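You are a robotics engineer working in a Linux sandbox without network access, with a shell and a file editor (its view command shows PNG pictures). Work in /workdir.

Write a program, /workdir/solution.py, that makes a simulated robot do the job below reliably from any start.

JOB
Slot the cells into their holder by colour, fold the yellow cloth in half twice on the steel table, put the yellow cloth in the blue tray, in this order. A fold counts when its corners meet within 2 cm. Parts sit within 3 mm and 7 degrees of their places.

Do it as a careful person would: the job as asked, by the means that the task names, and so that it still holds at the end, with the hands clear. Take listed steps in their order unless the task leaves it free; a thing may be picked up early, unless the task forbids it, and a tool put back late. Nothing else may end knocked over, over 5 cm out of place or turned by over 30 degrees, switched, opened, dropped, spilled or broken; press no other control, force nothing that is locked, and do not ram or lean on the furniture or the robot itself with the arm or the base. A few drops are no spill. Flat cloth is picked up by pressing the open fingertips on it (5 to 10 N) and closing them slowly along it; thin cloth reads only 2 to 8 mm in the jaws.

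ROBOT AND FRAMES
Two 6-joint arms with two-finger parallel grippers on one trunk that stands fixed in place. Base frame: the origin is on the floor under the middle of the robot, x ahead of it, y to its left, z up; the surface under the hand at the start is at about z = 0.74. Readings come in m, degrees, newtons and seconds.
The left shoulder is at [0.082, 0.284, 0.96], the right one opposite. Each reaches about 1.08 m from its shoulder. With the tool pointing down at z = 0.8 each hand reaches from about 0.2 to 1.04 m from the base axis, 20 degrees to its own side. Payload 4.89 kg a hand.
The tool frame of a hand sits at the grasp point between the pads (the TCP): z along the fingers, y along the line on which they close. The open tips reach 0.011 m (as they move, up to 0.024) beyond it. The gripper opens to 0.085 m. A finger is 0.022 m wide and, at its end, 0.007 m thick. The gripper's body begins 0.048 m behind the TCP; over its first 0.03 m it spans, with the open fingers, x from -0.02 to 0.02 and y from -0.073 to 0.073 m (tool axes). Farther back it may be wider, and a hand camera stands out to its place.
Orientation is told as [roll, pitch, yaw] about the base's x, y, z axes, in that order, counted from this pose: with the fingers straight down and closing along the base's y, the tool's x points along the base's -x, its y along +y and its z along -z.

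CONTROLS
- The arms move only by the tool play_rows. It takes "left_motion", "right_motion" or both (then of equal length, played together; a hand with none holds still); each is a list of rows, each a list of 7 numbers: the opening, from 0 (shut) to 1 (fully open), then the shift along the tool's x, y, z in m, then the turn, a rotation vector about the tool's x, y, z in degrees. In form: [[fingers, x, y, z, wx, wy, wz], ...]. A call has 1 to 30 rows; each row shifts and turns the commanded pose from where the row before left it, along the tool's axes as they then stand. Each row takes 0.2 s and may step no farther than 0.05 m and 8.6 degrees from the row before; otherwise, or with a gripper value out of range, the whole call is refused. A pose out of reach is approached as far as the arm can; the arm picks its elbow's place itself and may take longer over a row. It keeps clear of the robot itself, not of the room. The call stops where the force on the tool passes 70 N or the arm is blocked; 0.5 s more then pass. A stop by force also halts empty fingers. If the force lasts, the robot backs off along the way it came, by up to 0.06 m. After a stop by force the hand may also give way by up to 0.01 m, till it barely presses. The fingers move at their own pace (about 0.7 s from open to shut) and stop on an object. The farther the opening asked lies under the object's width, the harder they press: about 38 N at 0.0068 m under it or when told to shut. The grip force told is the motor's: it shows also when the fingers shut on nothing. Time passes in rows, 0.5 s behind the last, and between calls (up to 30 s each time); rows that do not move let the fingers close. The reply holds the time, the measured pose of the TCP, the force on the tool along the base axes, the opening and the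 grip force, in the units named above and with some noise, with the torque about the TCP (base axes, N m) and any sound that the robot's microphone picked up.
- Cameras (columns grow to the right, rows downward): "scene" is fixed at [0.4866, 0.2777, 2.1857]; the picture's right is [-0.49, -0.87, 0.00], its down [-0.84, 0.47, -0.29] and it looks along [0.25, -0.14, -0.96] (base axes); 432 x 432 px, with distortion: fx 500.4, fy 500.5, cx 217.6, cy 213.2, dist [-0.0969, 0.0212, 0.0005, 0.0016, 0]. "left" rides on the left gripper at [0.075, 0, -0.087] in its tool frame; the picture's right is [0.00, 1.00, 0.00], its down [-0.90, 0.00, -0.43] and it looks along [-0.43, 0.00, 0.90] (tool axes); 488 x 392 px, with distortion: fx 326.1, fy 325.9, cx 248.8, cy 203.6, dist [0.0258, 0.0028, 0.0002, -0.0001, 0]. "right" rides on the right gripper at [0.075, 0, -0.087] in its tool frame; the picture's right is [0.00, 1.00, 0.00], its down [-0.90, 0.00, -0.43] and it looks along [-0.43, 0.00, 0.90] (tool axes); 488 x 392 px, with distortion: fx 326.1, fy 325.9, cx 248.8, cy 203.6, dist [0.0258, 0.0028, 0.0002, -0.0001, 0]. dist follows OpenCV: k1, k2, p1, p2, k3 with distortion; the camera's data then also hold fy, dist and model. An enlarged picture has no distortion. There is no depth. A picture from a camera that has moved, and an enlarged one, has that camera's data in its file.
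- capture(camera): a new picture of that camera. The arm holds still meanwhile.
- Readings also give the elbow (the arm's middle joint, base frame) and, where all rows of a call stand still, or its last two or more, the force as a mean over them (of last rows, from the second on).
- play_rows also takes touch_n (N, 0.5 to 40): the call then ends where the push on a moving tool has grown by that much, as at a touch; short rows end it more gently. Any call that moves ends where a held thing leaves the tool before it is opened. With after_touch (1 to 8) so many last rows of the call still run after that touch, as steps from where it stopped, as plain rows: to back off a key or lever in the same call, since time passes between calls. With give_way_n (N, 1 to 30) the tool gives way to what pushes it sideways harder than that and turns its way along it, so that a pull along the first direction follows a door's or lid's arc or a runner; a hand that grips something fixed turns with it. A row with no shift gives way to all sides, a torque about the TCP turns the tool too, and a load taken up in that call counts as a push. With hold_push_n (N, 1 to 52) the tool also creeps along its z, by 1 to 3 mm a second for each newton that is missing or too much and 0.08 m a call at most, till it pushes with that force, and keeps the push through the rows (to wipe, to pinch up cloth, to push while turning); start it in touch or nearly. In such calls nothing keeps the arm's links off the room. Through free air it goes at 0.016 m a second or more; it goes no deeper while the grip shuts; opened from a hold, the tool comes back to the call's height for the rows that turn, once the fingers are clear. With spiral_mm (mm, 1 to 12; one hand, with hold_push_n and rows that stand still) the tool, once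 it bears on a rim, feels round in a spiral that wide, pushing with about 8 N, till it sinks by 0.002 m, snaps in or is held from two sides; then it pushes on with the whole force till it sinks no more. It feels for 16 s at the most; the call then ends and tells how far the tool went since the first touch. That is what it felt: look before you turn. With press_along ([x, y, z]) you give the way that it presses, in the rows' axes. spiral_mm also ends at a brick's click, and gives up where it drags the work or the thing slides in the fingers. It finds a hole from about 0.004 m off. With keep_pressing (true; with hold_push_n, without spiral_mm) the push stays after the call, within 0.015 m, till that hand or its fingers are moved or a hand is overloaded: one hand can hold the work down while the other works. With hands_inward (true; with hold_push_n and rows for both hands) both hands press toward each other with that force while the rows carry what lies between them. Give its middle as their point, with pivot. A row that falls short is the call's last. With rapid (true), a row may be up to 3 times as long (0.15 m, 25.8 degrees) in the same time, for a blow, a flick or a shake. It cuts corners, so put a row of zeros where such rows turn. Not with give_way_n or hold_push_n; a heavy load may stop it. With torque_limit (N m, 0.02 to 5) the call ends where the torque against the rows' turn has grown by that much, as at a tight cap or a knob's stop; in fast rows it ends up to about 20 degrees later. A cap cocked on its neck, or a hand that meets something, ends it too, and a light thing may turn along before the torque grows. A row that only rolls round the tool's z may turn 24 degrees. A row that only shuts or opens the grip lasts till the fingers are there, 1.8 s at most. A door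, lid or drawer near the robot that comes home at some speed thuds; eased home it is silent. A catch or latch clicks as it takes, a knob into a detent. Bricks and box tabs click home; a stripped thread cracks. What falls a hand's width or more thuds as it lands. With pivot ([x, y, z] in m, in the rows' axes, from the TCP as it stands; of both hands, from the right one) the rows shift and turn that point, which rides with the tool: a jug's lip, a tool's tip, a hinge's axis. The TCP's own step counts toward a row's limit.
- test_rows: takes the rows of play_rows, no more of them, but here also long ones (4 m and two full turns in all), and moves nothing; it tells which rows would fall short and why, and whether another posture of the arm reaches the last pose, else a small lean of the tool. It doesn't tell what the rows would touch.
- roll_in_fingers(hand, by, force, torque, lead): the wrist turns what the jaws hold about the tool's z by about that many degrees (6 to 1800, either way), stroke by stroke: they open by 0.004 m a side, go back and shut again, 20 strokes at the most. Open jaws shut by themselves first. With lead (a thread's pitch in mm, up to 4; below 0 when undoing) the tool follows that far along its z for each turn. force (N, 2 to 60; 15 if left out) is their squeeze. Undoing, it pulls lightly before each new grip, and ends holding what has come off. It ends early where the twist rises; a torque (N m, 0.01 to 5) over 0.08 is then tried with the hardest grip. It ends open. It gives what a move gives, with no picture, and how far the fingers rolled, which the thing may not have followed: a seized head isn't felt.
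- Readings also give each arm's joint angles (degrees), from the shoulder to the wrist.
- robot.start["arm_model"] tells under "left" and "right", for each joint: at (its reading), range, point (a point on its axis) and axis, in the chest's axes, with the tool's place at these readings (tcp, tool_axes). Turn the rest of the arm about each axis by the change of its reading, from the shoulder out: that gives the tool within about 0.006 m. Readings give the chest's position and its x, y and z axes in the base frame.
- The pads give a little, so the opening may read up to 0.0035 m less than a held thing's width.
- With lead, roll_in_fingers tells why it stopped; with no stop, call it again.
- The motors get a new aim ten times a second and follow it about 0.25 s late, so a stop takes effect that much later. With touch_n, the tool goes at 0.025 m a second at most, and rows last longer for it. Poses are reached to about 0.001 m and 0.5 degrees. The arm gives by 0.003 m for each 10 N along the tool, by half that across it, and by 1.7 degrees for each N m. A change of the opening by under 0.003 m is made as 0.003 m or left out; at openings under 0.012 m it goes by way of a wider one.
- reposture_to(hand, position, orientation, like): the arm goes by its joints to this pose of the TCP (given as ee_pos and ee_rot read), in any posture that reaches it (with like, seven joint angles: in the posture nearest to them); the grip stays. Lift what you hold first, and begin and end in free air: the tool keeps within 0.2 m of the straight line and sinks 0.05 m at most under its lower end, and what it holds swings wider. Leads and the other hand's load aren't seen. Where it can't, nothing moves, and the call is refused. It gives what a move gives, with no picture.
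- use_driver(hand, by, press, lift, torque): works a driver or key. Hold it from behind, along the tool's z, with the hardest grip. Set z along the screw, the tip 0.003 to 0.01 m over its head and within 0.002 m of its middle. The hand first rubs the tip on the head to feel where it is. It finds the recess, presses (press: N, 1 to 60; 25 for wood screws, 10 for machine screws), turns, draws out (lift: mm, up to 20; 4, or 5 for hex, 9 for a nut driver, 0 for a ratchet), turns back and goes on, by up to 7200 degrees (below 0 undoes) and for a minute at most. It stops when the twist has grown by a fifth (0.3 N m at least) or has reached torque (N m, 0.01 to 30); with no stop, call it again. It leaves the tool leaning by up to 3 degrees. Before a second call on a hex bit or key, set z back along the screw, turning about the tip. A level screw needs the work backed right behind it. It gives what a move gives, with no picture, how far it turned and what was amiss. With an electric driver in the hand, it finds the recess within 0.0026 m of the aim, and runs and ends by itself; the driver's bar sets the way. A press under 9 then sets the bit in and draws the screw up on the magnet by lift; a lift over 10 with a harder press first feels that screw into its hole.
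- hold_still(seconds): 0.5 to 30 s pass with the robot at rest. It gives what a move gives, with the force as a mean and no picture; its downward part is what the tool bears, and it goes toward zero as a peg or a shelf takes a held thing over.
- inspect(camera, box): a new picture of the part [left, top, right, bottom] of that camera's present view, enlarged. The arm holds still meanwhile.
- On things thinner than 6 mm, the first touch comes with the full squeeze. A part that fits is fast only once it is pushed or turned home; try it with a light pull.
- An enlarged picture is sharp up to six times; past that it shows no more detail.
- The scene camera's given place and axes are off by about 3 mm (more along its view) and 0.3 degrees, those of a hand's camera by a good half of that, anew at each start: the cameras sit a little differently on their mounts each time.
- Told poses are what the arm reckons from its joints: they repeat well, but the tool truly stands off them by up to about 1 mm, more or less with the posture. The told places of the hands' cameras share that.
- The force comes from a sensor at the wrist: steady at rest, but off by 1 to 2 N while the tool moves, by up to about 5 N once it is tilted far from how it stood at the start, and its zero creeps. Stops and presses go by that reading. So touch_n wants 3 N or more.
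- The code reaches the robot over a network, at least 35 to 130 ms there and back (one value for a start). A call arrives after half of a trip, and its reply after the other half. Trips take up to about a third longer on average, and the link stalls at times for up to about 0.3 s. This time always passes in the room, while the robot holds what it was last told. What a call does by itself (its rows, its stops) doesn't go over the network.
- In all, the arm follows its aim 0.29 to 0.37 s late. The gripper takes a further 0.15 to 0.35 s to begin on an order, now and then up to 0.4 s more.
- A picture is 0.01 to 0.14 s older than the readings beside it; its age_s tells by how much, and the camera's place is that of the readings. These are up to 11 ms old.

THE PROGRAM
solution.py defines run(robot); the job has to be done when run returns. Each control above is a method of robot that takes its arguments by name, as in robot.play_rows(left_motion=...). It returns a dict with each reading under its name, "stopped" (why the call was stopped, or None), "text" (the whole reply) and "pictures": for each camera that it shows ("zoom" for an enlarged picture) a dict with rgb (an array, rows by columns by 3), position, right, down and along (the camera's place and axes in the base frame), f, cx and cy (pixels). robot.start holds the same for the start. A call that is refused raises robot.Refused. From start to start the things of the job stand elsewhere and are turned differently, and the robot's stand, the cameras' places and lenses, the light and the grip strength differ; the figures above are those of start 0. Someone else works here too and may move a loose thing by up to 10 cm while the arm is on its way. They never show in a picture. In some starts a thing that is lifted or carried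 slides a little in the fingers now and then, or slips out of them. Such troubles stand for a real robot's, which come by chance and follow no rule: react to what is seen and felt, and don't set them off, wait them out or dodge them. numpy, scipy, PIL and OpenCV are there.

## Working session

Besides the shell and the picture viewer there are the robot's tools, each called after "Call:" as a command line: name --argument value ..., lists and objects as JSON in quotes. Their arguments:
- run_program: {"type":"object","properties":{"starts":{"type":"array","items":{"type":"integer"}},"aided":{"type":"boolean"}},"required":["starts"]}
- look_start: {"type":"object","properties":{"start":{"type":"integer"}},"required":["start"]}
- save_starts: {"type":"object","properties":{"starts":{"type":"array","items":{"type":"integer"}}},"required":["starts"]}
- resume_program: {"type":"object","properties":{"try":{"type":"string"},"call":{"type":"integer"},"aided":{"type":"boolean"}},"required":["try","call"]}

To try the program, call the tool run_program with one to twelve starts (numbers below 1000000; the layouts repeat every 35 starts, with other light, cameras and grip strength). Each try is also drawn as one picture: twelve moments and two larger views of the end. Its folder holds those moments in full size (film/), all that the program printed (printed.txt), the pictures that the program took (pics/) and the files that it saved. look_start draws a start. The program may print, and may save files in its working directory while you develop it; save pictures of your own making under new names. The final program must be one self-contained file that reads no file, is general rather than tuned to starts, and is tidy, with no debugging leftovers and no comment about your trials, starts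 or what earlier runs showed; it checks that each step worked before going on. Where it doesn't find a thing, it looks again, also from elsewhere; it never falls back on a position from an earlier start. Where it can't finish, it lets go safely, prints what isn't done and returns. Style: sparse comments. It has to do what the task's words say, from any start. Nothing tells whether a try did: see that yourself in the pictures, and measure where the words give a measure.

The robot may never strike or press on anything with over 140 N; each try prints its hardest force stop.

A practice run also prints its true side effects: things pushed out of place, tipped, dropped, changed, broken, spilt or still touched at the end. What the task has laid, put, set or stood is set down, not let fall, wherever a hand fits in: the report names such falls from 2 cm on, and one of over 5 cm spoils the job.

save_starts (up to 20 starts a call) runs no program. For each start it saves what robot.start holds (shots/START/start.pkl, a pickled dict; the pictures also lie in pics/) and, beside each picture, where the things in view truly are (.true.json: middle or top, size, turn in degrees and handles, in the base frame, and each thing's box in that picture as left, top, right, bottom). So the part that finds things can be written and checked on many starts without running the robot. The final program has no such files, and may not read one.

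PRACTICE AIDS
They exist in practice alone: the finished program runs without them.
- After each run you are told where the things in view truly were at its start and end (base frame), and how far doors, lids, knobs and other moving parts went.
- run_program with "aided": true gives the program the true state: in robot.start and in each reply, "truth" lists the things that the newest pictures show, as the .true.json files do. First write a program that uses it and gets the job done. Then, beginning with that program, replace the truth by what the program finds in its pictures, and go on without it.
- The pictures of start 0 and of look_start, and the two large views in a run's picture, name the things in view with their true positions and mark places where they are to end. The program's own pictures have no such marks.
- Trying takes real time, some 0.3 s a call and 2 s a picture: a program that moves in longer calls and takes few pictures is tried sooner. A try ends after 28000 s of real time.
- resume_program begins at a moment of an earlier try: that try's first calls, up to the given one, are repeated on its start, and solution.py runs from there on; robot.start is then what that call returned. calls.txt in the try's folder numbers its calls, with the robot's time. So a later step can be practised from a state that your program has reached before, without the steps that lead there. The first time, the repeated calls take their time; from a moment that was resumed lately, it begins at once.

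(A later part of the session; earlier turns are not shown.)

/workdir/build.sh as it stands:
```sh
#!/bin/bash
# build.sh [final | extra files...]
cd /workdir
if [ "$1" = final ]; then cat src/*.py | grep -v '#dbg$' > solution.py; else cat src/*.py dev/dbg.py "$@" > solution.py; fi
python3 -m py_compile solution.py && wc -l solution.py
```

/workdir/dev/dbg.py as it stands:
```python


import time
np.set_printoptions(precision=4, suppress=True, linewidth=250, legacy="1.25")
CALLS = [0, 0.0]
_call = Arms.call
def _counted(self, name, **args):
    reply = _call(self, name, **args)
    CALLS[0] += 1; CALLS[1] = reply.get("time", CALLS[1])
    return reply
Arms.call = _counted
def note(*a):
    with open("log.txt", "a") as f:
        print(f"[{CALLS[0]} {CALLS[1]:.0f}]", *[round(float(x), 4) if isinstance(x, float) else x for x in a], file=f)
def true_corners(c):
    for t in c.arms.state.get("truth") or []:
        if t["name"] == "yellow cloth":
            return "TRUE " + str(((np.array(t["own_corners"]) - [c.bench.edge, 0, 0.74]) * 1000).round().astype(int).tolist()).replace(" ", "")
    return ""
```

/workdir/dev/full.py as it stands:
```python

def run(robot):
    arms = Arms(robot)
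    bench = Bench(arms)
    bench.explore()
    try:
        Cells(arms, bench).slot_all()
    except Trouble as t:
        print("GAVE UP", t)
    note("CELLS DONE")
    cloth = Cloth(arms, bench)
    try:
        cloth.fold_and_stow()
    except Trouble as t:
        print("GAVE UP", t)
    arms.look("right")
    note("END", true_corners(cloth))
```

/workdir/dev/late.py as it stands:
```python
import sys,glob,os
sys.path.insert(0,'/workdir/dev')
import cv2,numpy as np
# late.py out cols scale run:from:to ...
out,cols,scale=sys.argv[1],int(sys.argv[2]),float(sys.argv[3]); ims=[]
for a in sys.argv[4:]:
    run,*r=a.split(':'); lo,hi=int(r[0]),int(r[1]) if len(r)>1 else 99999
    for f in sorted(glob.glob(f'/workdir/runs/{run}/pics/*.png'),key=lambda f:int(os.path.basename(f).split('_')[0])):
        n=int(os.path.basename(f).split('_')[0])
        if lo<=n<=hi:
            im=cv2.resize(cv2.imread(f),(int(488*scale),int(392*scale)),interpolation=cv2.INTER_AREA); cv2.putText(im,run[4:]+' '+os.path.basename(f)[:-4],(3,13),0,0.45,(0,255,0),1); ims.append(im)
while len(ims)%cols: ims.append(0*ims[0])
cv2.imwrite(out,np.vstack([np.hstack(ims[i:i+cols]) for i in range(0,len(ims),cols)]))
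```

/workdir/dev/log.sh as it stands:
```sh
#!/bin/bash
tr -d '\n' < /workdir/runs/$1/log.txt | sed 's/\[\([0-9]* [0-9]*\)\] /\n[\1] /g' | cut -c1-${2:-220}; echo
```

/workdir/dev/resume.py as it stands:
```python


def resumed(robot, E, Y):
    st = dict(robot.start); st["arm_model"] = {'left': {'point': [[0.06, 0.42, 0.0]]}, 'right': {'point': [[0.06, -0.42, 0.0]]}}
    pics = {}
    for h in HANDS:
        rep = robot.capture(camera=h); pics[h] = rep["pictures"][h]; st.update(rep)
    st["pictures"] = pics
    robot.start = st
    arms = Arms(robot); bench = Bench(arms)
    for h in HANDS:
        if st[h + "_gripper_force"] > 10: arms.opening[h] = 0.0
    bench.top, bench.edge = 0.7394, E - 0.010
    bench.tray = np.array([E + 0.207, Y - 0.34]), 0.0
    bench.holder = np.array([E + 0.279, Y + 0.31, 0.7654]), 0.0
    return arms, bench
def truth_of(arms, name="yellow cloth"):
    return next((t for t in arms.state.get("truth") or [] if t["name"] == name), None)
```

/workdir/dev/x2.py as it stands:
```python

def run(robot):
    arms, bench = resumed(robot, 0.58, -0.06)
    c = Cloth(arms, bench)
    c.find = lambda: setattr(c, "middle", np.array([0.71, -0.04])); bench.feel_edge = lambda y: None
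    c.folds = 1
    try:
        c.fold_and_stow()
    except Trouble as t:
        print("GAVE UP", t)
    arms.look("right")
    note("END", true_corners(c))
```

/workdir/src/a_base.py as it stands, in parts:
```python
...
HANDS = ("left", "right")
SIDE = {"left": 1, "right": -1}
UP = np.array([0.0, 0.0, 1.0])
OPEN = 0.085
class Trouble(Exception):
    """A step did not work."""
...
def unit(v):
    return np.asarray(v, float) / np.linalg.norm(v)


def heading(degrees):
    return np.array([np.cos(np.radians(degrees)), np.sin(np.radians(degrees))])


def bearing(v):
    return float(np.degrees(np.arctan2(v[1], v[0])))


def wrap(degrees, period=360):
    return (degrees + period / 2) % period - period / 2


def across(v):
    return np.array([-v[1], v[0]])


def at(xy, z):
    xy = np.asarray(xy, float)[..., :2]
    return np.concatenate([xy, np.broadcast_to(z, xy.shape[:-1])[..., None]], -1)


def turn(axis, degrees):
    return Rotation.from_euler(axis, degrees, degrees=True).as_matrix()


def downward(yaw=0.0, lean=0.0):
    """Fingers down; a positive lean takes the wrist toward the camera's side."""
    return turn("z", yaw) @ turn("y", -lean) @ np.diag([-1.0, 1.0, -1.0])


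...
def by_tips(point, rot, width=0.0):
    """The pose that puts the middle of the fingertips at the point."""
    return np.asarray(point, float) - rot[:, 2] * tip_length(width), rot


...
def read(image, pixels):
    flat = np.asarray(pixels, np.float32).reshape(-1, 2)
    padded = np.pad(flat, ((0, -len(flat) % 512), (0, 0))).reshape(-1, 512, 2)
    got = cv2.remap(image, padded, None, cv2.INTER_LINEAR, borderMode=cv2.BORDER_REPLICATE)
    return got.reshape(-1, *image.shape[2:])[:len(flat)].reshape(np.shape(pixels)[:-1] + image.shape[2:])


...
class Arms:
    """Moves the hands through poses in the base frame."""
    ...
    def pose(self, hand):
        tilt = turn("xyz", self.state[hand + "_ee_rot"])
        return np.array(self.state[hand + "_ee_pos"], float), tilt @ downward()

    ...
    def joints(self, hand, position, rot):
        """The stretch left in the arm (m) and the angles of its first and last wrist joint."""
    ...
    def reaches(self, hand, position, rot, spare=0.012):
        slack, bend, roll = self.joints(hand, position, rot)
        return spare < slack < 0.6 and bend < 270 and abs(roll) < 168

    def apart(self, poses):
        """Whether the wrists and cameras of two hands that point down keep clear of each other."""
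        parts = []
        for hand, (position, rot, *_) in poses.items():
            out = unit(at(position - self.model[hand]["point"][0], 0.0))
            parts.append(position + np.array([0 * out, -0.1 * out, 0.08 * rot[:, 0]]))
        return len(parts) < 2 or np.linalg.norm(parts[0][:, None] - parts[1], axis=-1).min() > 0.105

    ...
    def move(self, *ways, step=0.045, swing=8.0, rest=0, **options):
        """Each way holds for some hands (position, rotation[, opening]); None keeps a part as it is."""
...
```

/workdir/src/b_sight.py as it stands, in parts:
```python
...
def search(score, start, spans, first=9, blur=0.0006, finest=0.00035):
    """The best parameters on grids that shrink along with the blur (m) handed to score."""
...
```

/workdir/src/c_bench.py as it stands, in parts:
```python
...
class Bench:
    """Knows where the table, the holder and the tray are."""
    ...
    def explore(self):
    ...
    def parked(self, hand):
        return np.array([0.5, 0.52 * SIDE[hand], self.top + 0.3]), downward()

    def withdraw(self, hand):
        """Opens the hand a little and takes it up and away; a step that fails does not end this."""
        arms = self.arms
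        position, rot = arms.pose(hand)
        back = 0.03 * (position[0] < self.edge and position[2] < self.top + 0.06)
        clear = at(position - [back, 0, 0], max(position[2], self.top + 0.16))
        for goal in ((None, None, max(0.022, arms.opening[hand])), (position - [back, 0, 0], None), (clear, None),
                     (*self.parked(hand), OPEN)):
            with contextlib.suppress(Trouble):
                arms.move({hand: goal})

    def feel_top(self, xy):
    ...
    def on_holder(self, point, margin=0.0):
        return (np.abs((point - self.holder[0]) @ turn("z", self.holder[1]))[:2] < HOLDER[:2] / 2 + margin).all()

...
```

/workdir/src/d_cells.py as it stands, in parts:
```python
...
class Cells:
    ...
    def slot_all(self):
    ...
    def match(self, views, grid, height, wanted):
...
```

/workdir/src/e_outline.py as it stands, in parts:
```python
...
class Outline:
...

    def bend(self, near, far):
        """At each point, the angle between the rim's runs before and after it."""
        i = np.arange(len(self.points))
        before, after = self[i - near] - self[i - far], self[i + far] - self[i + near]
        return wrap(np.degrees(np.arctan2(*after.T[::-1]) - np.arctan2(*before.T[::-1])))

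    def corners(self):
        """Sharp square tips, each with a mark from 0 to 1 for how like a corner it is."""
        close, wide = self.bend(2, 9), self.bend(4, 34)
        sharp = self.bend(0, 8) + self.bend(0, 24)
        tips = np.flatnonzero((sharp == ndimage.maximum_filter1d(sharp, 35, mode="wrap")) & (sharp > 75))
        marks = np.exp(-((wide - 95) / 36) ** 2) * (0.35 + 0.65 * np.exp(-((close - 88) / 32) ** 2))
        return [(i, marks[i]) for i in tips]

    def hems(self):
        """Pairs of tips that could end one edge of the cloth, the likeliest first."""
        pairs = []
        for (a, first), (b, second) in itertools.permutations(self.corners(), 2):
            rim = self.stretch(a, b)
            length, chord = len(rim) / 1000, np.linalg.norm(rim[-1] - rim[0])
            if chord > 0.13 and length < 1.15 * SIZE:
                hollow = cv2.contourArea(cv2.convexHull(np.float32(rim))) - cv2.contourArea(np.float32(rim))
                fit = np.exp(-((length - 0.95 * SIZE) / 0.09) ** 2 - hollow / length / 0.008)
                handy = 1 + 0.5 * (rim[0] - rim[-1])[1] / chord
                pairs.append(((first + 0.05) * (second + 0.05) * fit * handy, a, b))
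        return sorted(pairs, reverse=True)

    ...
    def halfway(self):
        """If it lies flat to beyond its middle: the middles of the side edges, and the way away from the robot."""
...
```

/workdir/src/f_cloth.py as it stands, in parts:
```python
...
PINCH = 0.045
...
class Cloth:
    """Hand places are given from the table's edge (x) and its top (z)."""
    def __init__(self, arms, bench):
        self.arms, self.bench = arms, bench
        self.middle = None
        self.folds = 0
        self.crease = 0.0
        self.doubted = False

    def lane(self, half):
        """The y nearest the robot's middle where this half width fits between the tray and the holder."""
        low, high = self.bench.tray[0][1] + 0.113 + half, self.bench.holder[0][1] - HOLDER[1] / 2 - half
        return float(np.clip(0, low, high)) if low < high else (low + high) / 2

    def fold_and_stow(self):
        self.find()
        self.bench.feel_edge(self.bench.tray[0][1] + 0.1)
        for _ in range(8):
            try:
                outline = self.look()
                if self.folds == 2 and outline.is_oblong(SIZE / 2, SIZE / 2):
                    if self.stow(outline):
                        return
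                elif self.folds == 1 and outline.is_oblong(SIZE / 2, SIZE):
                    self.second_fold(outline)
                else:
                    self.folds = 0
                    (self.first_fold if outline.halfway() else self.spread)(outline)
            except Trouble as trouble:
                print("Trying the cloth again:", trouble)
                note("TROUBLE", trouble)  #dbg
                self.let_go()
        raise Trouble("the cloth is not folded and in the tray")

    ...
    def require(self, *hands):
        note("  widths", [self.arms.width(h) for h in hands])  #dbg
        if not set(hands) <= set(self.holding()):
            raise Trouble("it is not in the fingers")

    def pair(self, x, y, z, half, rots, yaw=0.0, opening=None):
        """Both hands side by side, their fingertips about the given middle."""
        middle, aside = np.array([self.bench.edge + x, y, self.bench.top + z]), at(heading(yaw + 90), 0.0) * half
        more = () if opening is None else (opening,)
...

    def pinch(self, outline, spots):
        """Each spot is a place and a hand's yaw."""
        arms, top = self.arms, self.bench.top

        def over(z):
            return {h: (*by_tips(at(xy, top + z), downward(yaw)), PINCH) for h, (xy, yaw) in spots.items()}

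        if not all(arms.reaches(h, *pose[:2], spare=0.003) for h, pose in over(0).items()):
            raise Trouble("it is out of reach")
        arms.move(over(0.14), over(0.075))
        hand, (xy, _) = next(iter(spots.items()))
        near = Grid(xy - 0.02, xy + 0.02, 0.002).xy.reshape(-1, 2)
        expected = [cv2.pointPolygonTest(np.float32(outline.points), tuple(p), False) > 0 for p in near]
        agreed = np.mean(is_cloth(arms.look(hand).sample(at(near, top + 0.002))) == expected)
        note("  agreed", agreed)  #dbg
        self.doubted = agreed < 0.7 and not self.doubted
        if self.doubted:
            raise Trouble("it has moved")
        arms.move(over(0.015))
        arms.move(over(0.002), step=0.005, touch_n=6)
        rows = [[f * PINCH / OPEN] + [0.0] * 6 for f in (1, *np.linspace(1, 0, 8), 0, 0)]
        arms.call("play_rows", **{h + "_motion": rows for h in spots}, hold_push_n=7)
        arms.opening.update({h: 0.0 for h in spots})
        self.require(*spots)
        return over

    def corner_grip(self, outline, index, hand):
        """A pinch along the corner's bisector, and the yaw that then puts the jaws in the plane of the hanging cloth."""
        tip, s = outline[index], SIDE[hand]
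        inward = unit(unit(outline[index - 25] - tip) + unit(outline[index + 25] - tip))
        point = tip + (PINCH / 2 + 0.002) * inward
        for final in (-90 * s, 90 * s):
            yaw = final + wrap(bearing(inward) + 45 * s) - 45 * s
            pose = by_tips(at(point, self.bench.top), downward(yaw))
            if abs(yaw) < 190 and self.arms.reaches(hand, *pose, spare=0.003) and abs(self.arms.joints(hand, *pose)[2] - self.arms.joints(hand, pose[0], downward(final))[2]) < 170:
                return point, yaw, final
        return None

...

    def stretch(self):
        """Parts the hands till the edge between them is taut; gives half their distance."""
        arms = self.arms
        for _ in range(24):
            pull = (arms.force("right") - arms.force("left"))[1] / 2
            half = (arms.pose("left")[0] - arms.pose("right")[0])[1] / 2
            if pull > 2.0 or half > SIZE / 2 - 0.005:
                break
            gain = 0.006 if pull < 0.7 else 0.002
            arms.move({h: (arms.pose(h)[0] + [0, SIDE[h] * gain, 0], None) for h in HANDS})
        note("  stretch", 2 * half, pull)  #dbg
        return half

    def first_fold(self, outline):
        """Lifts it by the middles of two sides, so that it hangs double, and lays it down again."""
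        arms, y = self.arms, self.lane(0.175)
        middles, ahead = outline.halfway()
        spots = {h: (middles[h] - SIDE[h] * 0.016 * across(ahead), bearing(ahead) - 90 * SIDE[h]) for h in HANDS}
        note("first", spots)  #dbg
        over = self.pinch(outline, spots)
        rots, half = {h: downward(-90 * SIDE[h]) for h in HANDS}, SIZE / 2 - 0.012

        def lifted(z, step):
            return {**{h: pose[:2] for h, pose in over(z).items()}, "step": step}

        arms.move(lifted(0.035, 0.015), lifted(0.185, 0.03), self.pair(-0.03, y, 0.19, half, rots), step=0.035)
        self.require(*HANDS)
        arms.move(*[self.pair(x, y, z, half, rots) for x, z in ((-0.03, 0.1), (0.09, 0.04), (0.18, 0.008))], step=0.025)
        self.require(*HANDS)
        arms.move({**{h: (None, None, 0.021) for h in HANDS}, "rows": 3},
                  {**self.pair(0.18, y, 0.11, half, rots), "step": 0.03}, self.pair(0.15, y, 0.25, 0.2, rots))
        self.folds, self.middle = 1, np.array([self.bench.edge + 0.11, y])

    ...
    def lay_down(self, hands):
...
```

```bash
cd /workdir && cat > dev/ed.py <<'E'
def edit(path):
    global s,P
    P=path; s=open(path).read()
def save(): open(P,'w').write(s)
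def rep(a,b):
    global s
    assert s.count(a)==1,(s.count(a),a)
    s=s.replace(a,b)
def between(a,b,new):
    global s
    i=s.index(a); j=s.index(b,i) if b else len(s)
    s=s[:i]+new+s[j:]
E
python3 - <<'E'
exec(open('dev/ed.py').read())
edit('src/f_cloth.py')
rep('''        self.doubted = False

''','''        self.doubted = False
        self.spreads = 0
        self.spoilt = []

''')
rep('''                    self.folds = 0
                    (self.first_fold if outline.halfway() else self.spread)(outline)
''','''                    self.folds = 0
                    if outline.halfway():
                        self.first_fold(outline)
                    elif self.spreads % 3 == 2 or not self.spread(outline):
                        self.shake_out(outline)
''')
rep('''        if not all(arms.reaches(h, *pose[:2], spare=0.003) for h, pose in over(0).items()):
            raise Trouble("it is out of reach")
        arms.move(over(0.14), over(0.075))
''','''        arms.move(over(0.14), over(0.075))
''')
rep('''        arms.move(over(0.015))
''','''        self.spoilt += [xy for xy, _ in spots.values()]
        arms.move(over(0.015))
''')
between('    def corner_grip(self','    def stretch(self','''    def can_pinch(self, hand, xy, yaw):
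        bench = self.bench
        tips = xy + np.outer((-0.03, 0.03), heading(yaw + 90))
        clear = all(tip[0] > bench.edge + 0.008 and np.abs(tip - bench.tray[0]).max() > 0.125
                    and not bench.on_holder(at(tip, bench.top), 0.02) for tip in tips)
        fresh = sum(np.linalg.norm(xy - old) < 0.012 for old in self.spoilt) < 2
        return clear and fresh and self.arms.reaches(hand, *by_tips(at(xy, bench.top), downward(yaw)), spare=0.003)

    def corner_grips(self, outline, index, hand, facing):
        """Pinches along the corner's bisector, each with the yaw that turns the bisector to the facing."""
        inward = outline.inward(index)
        xy = outline[index] + (PINCH / 2 + 0.002) * inward
        for final in (-90 * SIDE[hand], 90 * SIDE[hand]):
            yaw = final + wrap(bearing(inward) - facing)
            rolls = [self.arms.joints(hand, at(xy, self.bench.top), downward(angle))[2] for angle in (yaw, final)]
            if self.can_pinch(hand, xy, yaw) and abs(rolls[0] - rolls[1]) < 170:
                yield xy, yaw, final

    def hem_grips(self, outline):
        for ends in outline.hems():
            facing = 180 * (outline[ends[0]][1] < outline[ends[1]][1])
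            choices = [self.corner_grips(outline, i, h, facing) for h, i in zip(HANDS, ends[::-1] if facing else ends)]
            for left, right in itertools.product(*choices):
                grips, gap = dict(zip(HANDS, (left, right))), left[0] - right[0]
                low = {h: (at(xy, 0.0), downward(yaw)) for h, (xy, yaw, _) in grips.items()}
                half = min(0.11, np.linalg.norm(gap) / 2 + 0.015)
                high = self.pair(0.06, 0, 0, half, {h: downward(grips[h][2]) for h in HANDS})
                if abs(bearing(gap) - 90) < 65 and self.arms.apart(low) and self.arms.apart(high):
                    return grips, half
        return None, 0

    def spread(self, outline):
        """Takes two neighbouring corners, pulls their edge taut and draws the cloth over the table's edge."""
        arms, bench, y = self.arms, self.bench, self.lane(0.175)
        grips, half = self.hem_grips(outline)
        note("spread", grips, [(outline[i].round(3), round(m, 2)) for i, m in outline.corners()])  #dbg
        if not grips:
            return False
        self.pinch(outline, {h: grip[:2] for h, grip in grips.items()})
        level = {h: downward(grip[2]) for h, grip in grips.items()}
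        leaning = {h: turn("y", -20) @ rot for h, rot in level.items()}
        arms.move({**{h: (arms.pose(h)[0] + 0.06 * UP, None) for h in HANDS}, "step": 0.02},
                  self.pair(0.06, y, 0.335, half, level), step=0.035)
        self.require(*HANDS)
        self.spreads, self.spoilt = self.spreads + 1, []
        half = self.stretch()
        arms.move(self.pair(-0.05, y, 0.34, half, level), self.pair(-0.05, y, 0.18, half, level),
                  {**self.pair(0.13, y, 0.085, half, leaning), "step": 0.03},
                  {**self.pair(0.3, y, 0.018, half, leaning), "step": 0.03})
        self.require(*HANDS)
        arms.move({**{h: (None, None, 0.04) for h in HANDS}, "rows": 3}, self.pair(0.3, y, 0.12, half, leaning),
                  self.pair(0.2, y, 0.25, 0.2, level))
        self.middle = np.array([bench.edge + 0.16, y])
        return True

    def shake_out(self, outline):
        """Lifts it by one tip, or else anywhere on its rim, and lays it down afresh."""
        tips = [i for i, _ in sorted(outline.corners(), key=lambda tip: -tip[1])]
        for index in (*tips, *range(0, len(outline.points), 30)):
            xy, yaw = outline[index] + (PINCH / 2 + 0.002) * outline.inward(index), wrap(bearing(outline.inward(index)) + 90, 180)
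            hand = "left" if xy[1] > 0 else "right"
            if self.can_pinch(hand, xy, yaw):
                break
        else:
            raise Trouble("it cannot be reached")
        note("shake", hand, xy, yaw)  #dbg
        if hand == "left":
            self.arms.move({"right": self.bench.parked("right")})
        self.pinch(outline, {hand: (xy, yaw)})
        self.lay_down([hand])
        self.spreads, self.spoilt = 0, []
        self.bench.withdraw(hand)

''')
rep('''        note("first", spots)  #dbg
''','''        note("first", spots)  #dbg
        if not all(self.can_pinch(h, *spot) for h, spot in spots.items()):
            return self.spread(outline) or self.shake_out(outline)
''')
rep('''self.folds, self.middle = 1, np.array([self.bench.edge + 0.11, y])''','''self.folds, self.spreads, self.spoilt, self.middle = 1, 0, [], np.array([self.bench.edge + 0.11, y])''')
save()
edit('src/e_outline.py')
rep('''    def bend(self''','''    def inward(self, index):
        return across(unit(self[index + 25] - self[index - 25]))

    def bend(self''')
rep('''handy = 1 + 0.5 * (rim[0] - rim[-1])[1] / chord''','''handy = 1 + 0.5 * abs(rim[0] - rim[-1])[1] / chord''')
rep('''        return sorted(pairs, reverse=True)''','''        return [pair[1:] for pair in sorted(pairs, reverse=True)]''')
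save()
E
./build.sh dev/resume.py dev/x2.py
```

```text
1486 solution.py
```

Call:
resume_program --try "029_start12" --call 223 --aided true

```text
start 12: the program ran to its end; ended at 508 s after 63 calls; force stops 0; side effects: none; picture: runs/035_start12/film.png
truly, at the start (base frame, m): red reference cell middle [0.848, 0.458, 0.764], turned 156.0 degrees; orange reference cell middle [0.654, 0.31, 0.764], turned 15.0 degrees; yellow reference cell middle [0.773, 0.029, 0.764], turned -69.0 degrees; green reference cell middle [0.609, 0.336, 0.764], turned -179.0 degrees; blue reference cell middle [0.702, 0.152, 0.764], turned 9.0 degrees; purple reference cell middle [0.717, 0.259, 0.764], turned -8.0 degrees; pink reference cell middle [0.742, 0.174, 0.764], turned -180.0 degrees; white reference cell middle [0.783, 0.315, 0.764], turned 4.0 degrees; grey reference cell middle [0.724, 0.063, 0.764], turned 0.0 degrees; black reference cell middle [0.648, 0.179, 0.764], turned 94.0 degrees; yellow cloth middle [0.755, -0.093, 0.758], its own corners [[0.784, -0.052, 0.741], [0.815, -0.165, 0.741], [0.724, -0.21, 0.741], [0.669, 0.032, 0.741]], 34% lying open; steel table top [0.974, -0.06, 0.74], turned -90.0 degrees; cel tray top [0.79, -0.4, 0.744], turned -90.0 degrees; wooden cell holder middle [0.86, 0.25, 0.753], turned -90.0 degrees
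truly, at the end (base frame, m): red reference cell middle [0.89, 0.329, 0.772], turned -90.0 degrees; orange reference cell middle [0.89, 0.289, 0.772], turned -90.0 degrees; yellow reference cell middle [0.89, 0.248, 0.772], turned -90.0 degrees; green reference cell middle [0.889, 0.207, 0.772], turned -91.0 degrees; blue reference cell middle [0.889, 0.168, 0.772], turned -90.0 degrees; purple reference cell middle [0.847, 0.328, 0.772], turned -90.0 degrees; pink reference cell middle [0.847, 0.288, 0.772], turned -90.0 degrees; white reference cell middle [0.847, 0.248, 0.772], turned -90.0 degrees; grey reference cell middle [0.847, 0.208, 0.772], turned -91.0 degrees; yellow cloth middle [0.79, -0.402, 0.748], its own corners [[0.716, -0.324, 0.752], [0.717, -0.328, 0.745], [0.719, -0.323, 0.747], [0.723, -0.325, 0.75]], 26% lying open; steel table top [0.974, -0.06, 0.74], turned -90.0 degrees; cel tray top [0.79, -0.4, 0.744], turned -90.0 degrees; blue tray middle [0.79, -0.4, 0.751], turned -90.0 degrees
```

```bash
cd /workdir && dev/log.sh 035_start12 300 | tail -22; python3 dev/late.py view/a.png 4 0.7 035_start12:306
```

```text
[19 431]   corners [[ 0.0398  0.0159] [ 0.0561 -0.1375]] 6.9522 0.0758 -0.0578 TRUE [[91,-116,80],[56,-139,5],[54,-135,10],[92,-110,75]]
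[22 432]   corners [[ 0.0404  0.0165] [ 0.0562 -0.1366]] 6.786 0.0761 -0.0572 TRUE [[94,-135,61],[56,-139,5],[54,-135,10],[94,-129,56]]
[24 434]   down TRUE [[76,-135,43],[57,-139,5],[55,-136,10],[76,-129,38]]
[26 437]   opened TRUE [[56,-140,9],[57,-140,2],[53,-136,4],[56,-133,7]]
[30 446] look [ 0.1223 -0.0498] [0.16   0.1627] 8.0906 0.9751 TRUE [[56,-140,9],[57,-140,2],[53,-136,4],[56,-133,7]]
[30 446]   ends [[ 0.2135 -0.1171] [ 0.1872  0.0404]] -171.6759 [0.1606 0.156 ]
[30 446] slide [ 0.692  -0.0498] -85.838 [0.6241363182838279, 0.0] 171.6759
[38 465] look [ 0.0563 -0.0006] [0.1622 0.1626] 2.0915 0.9732 TRUE [[129,81,9],[129,81,2],[133,77,4],[129,75,7]]
[38 465]   ends [[-0.0277  0.0766] [-0.0176 -0.0841]] 2.0784 [0.1606 0.156 ]
[38 465] slide [ 0.6264 -0.0009] 1.0392 [0.6241363182838279, 0.0] -2.0784
[45 473] look [ 0.0549 -0.    ] [0.1613 0.1629] 0.359 0.9726 TRUE [[130,79,9],[130,80,2],[134,75,4],[129,73,7]]
[45 473]   ends [[-0.0262  0.0814] [-0.0224 -0.0802]] -0.2145 [0.1606 0.156 ]
[48 481]   under [array([-2.6,  1.7,  0.5])]
[49 483]   widths [0.0039]
[50 486]   widths [0.0039]
[52 490]   tray (array([ 0.791, -0.399]), 0.0) (array([ 0.787, -0.4  ]), 0.0) TRUE [[85,-390,204],[96,-415,201],[94,-401,198],[100,-398,201]]
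[54 498]   widths [0.0035]
[55 498]   down TRUE [[146,-322,12],[147,-328,5],[149,-323,7],[153,-325,10]]
[60 508] look [ 0.225  -0.4045] [0.1615 0.1615] -0.7581 0.9637 TRUE [[146,-324,12],[147,-328,5],[149,-323,7],[153,-325,10]]
[60 508] settle 0.086
[61 508] END TRUE [[146,-324,12],[147,-328,5],[149,-323,7],[153,-325,10]]
```

View /workdir/view/a.png

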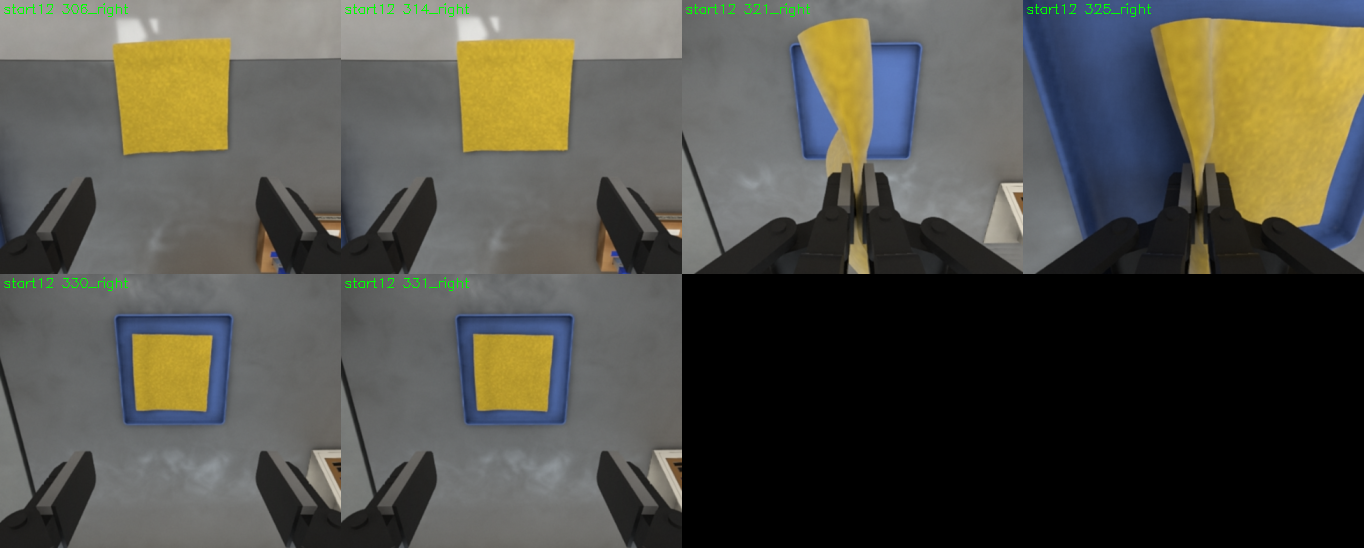

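```bash
cd /workdir && cat > src/z_run.py <<'E'


def run(robot):
    arms = Arms(robot)
    bench = Bench(arms)
    undone = "the cells are not all slotted, and the cloth is neither folded nor in the tray"
    try:
        bench.explore()
        Cells(arms, bench).slot_all()
        undone = "the cloth is not lying folded in the tray"
        Cloth(arms, bench).fold_and_stow()
        print("Done.")
    except Trouble as trouble:
        print(f"Not done: {undone} ({trouble}).")
    for hand in HANDS:
        bench.withdraw(hand)
E
python3 - <<'E'
exec(open('dev/ed.py').read())
edit('src/c_bench.py')
rep('''        back = 0.03 * (position[0] < self.edge and position[2] < self.top + 0.06)
        clear = at(position - [back, 0, 0], max(position[2], self.top + 0.16))
        for goal in ((None, None, max(0.022, arms.opening[hand])), (position - [back, 0, 0], None), (clear, None),
                     (*self.parked(hand), OPEN)):
            with contextlib.suppress(Trouble):
                arms.move({hand: goal})
''','''        goals = [(None, None, 0.022)] * (arms.opening[hand] < 0.02)
        if position[2] < self.top + 0.06 and abs(rot[2, 2]) < 0.6:
            position = position - [0.03, 0, 0]
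            goals.append((position, None))
        if position[2] < self.top + 0.16:
            goals.append((at(position, self.top + 0.16), None))
        for goal in (*goals, (*self.parked(hand), OPEN)):
            with contextlib.suppress(Trouble):
                arms.move({hand: goal}, rest=2 * (goal[0] is None))
''')
save()
edit('src/f_cloth.py')
rep('for _ in range(8):','for _ in range(10):')
save()
E
cat > dev/sumup.py <<'E'
import sys,glob,re,numpy as np,itertools
for d in sorted(glob.glob(f'/workdir/runs/{sys.argv[1]}_*'),key=lambda d:int(d.split('start')[-1])):
    t=open(d+'/log.txt').read().replace('\n','')
    L=re.split(r'(?=\[\d+ \d+\] )',t)
    ev=[]
    for l in L:
        m=re.match(r'\[(\d+) (\d+)\] +(\S+)(.*)',l)
        if not m: continue
        k=m.group(3)
        if k in('TROUBLE','SHORT'): ev.append(f'{k[0]}@{m.group(1)}:'+m.group(4)[:38])
        elif k in('spread','first','fold','shake','settle','SLID','PUSH','SPIRAL'): ev.append(k+('-' if m.group(4).startswith(' None') else ''))
        elif k=='CELLS': ev.append(f'CELLS@{m.group(1)}/{m.group(2)}s')
        elif k=='END':
            c=re.search(r'TRUE (.*)',l)
            g=''
            if c:
                P=np.array(eval(c.group(1))); g=round(max(np.linalg.norm(a-b) for a,b in itertools.combinations(P,2)))
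            ev.append(f'END {m.group(2)}s gap {g}')
    print(d.split('/')[-1],' | '.join(ev)); p=open(d+'/printed.txt').read()
    for l in p.splitlines():
        if 'GAVE' in l or 'Not done' in l or 'Error' in l: print('    ',l)
E
./build.sh dev/full.py
```

```text
1484 solution.py
```

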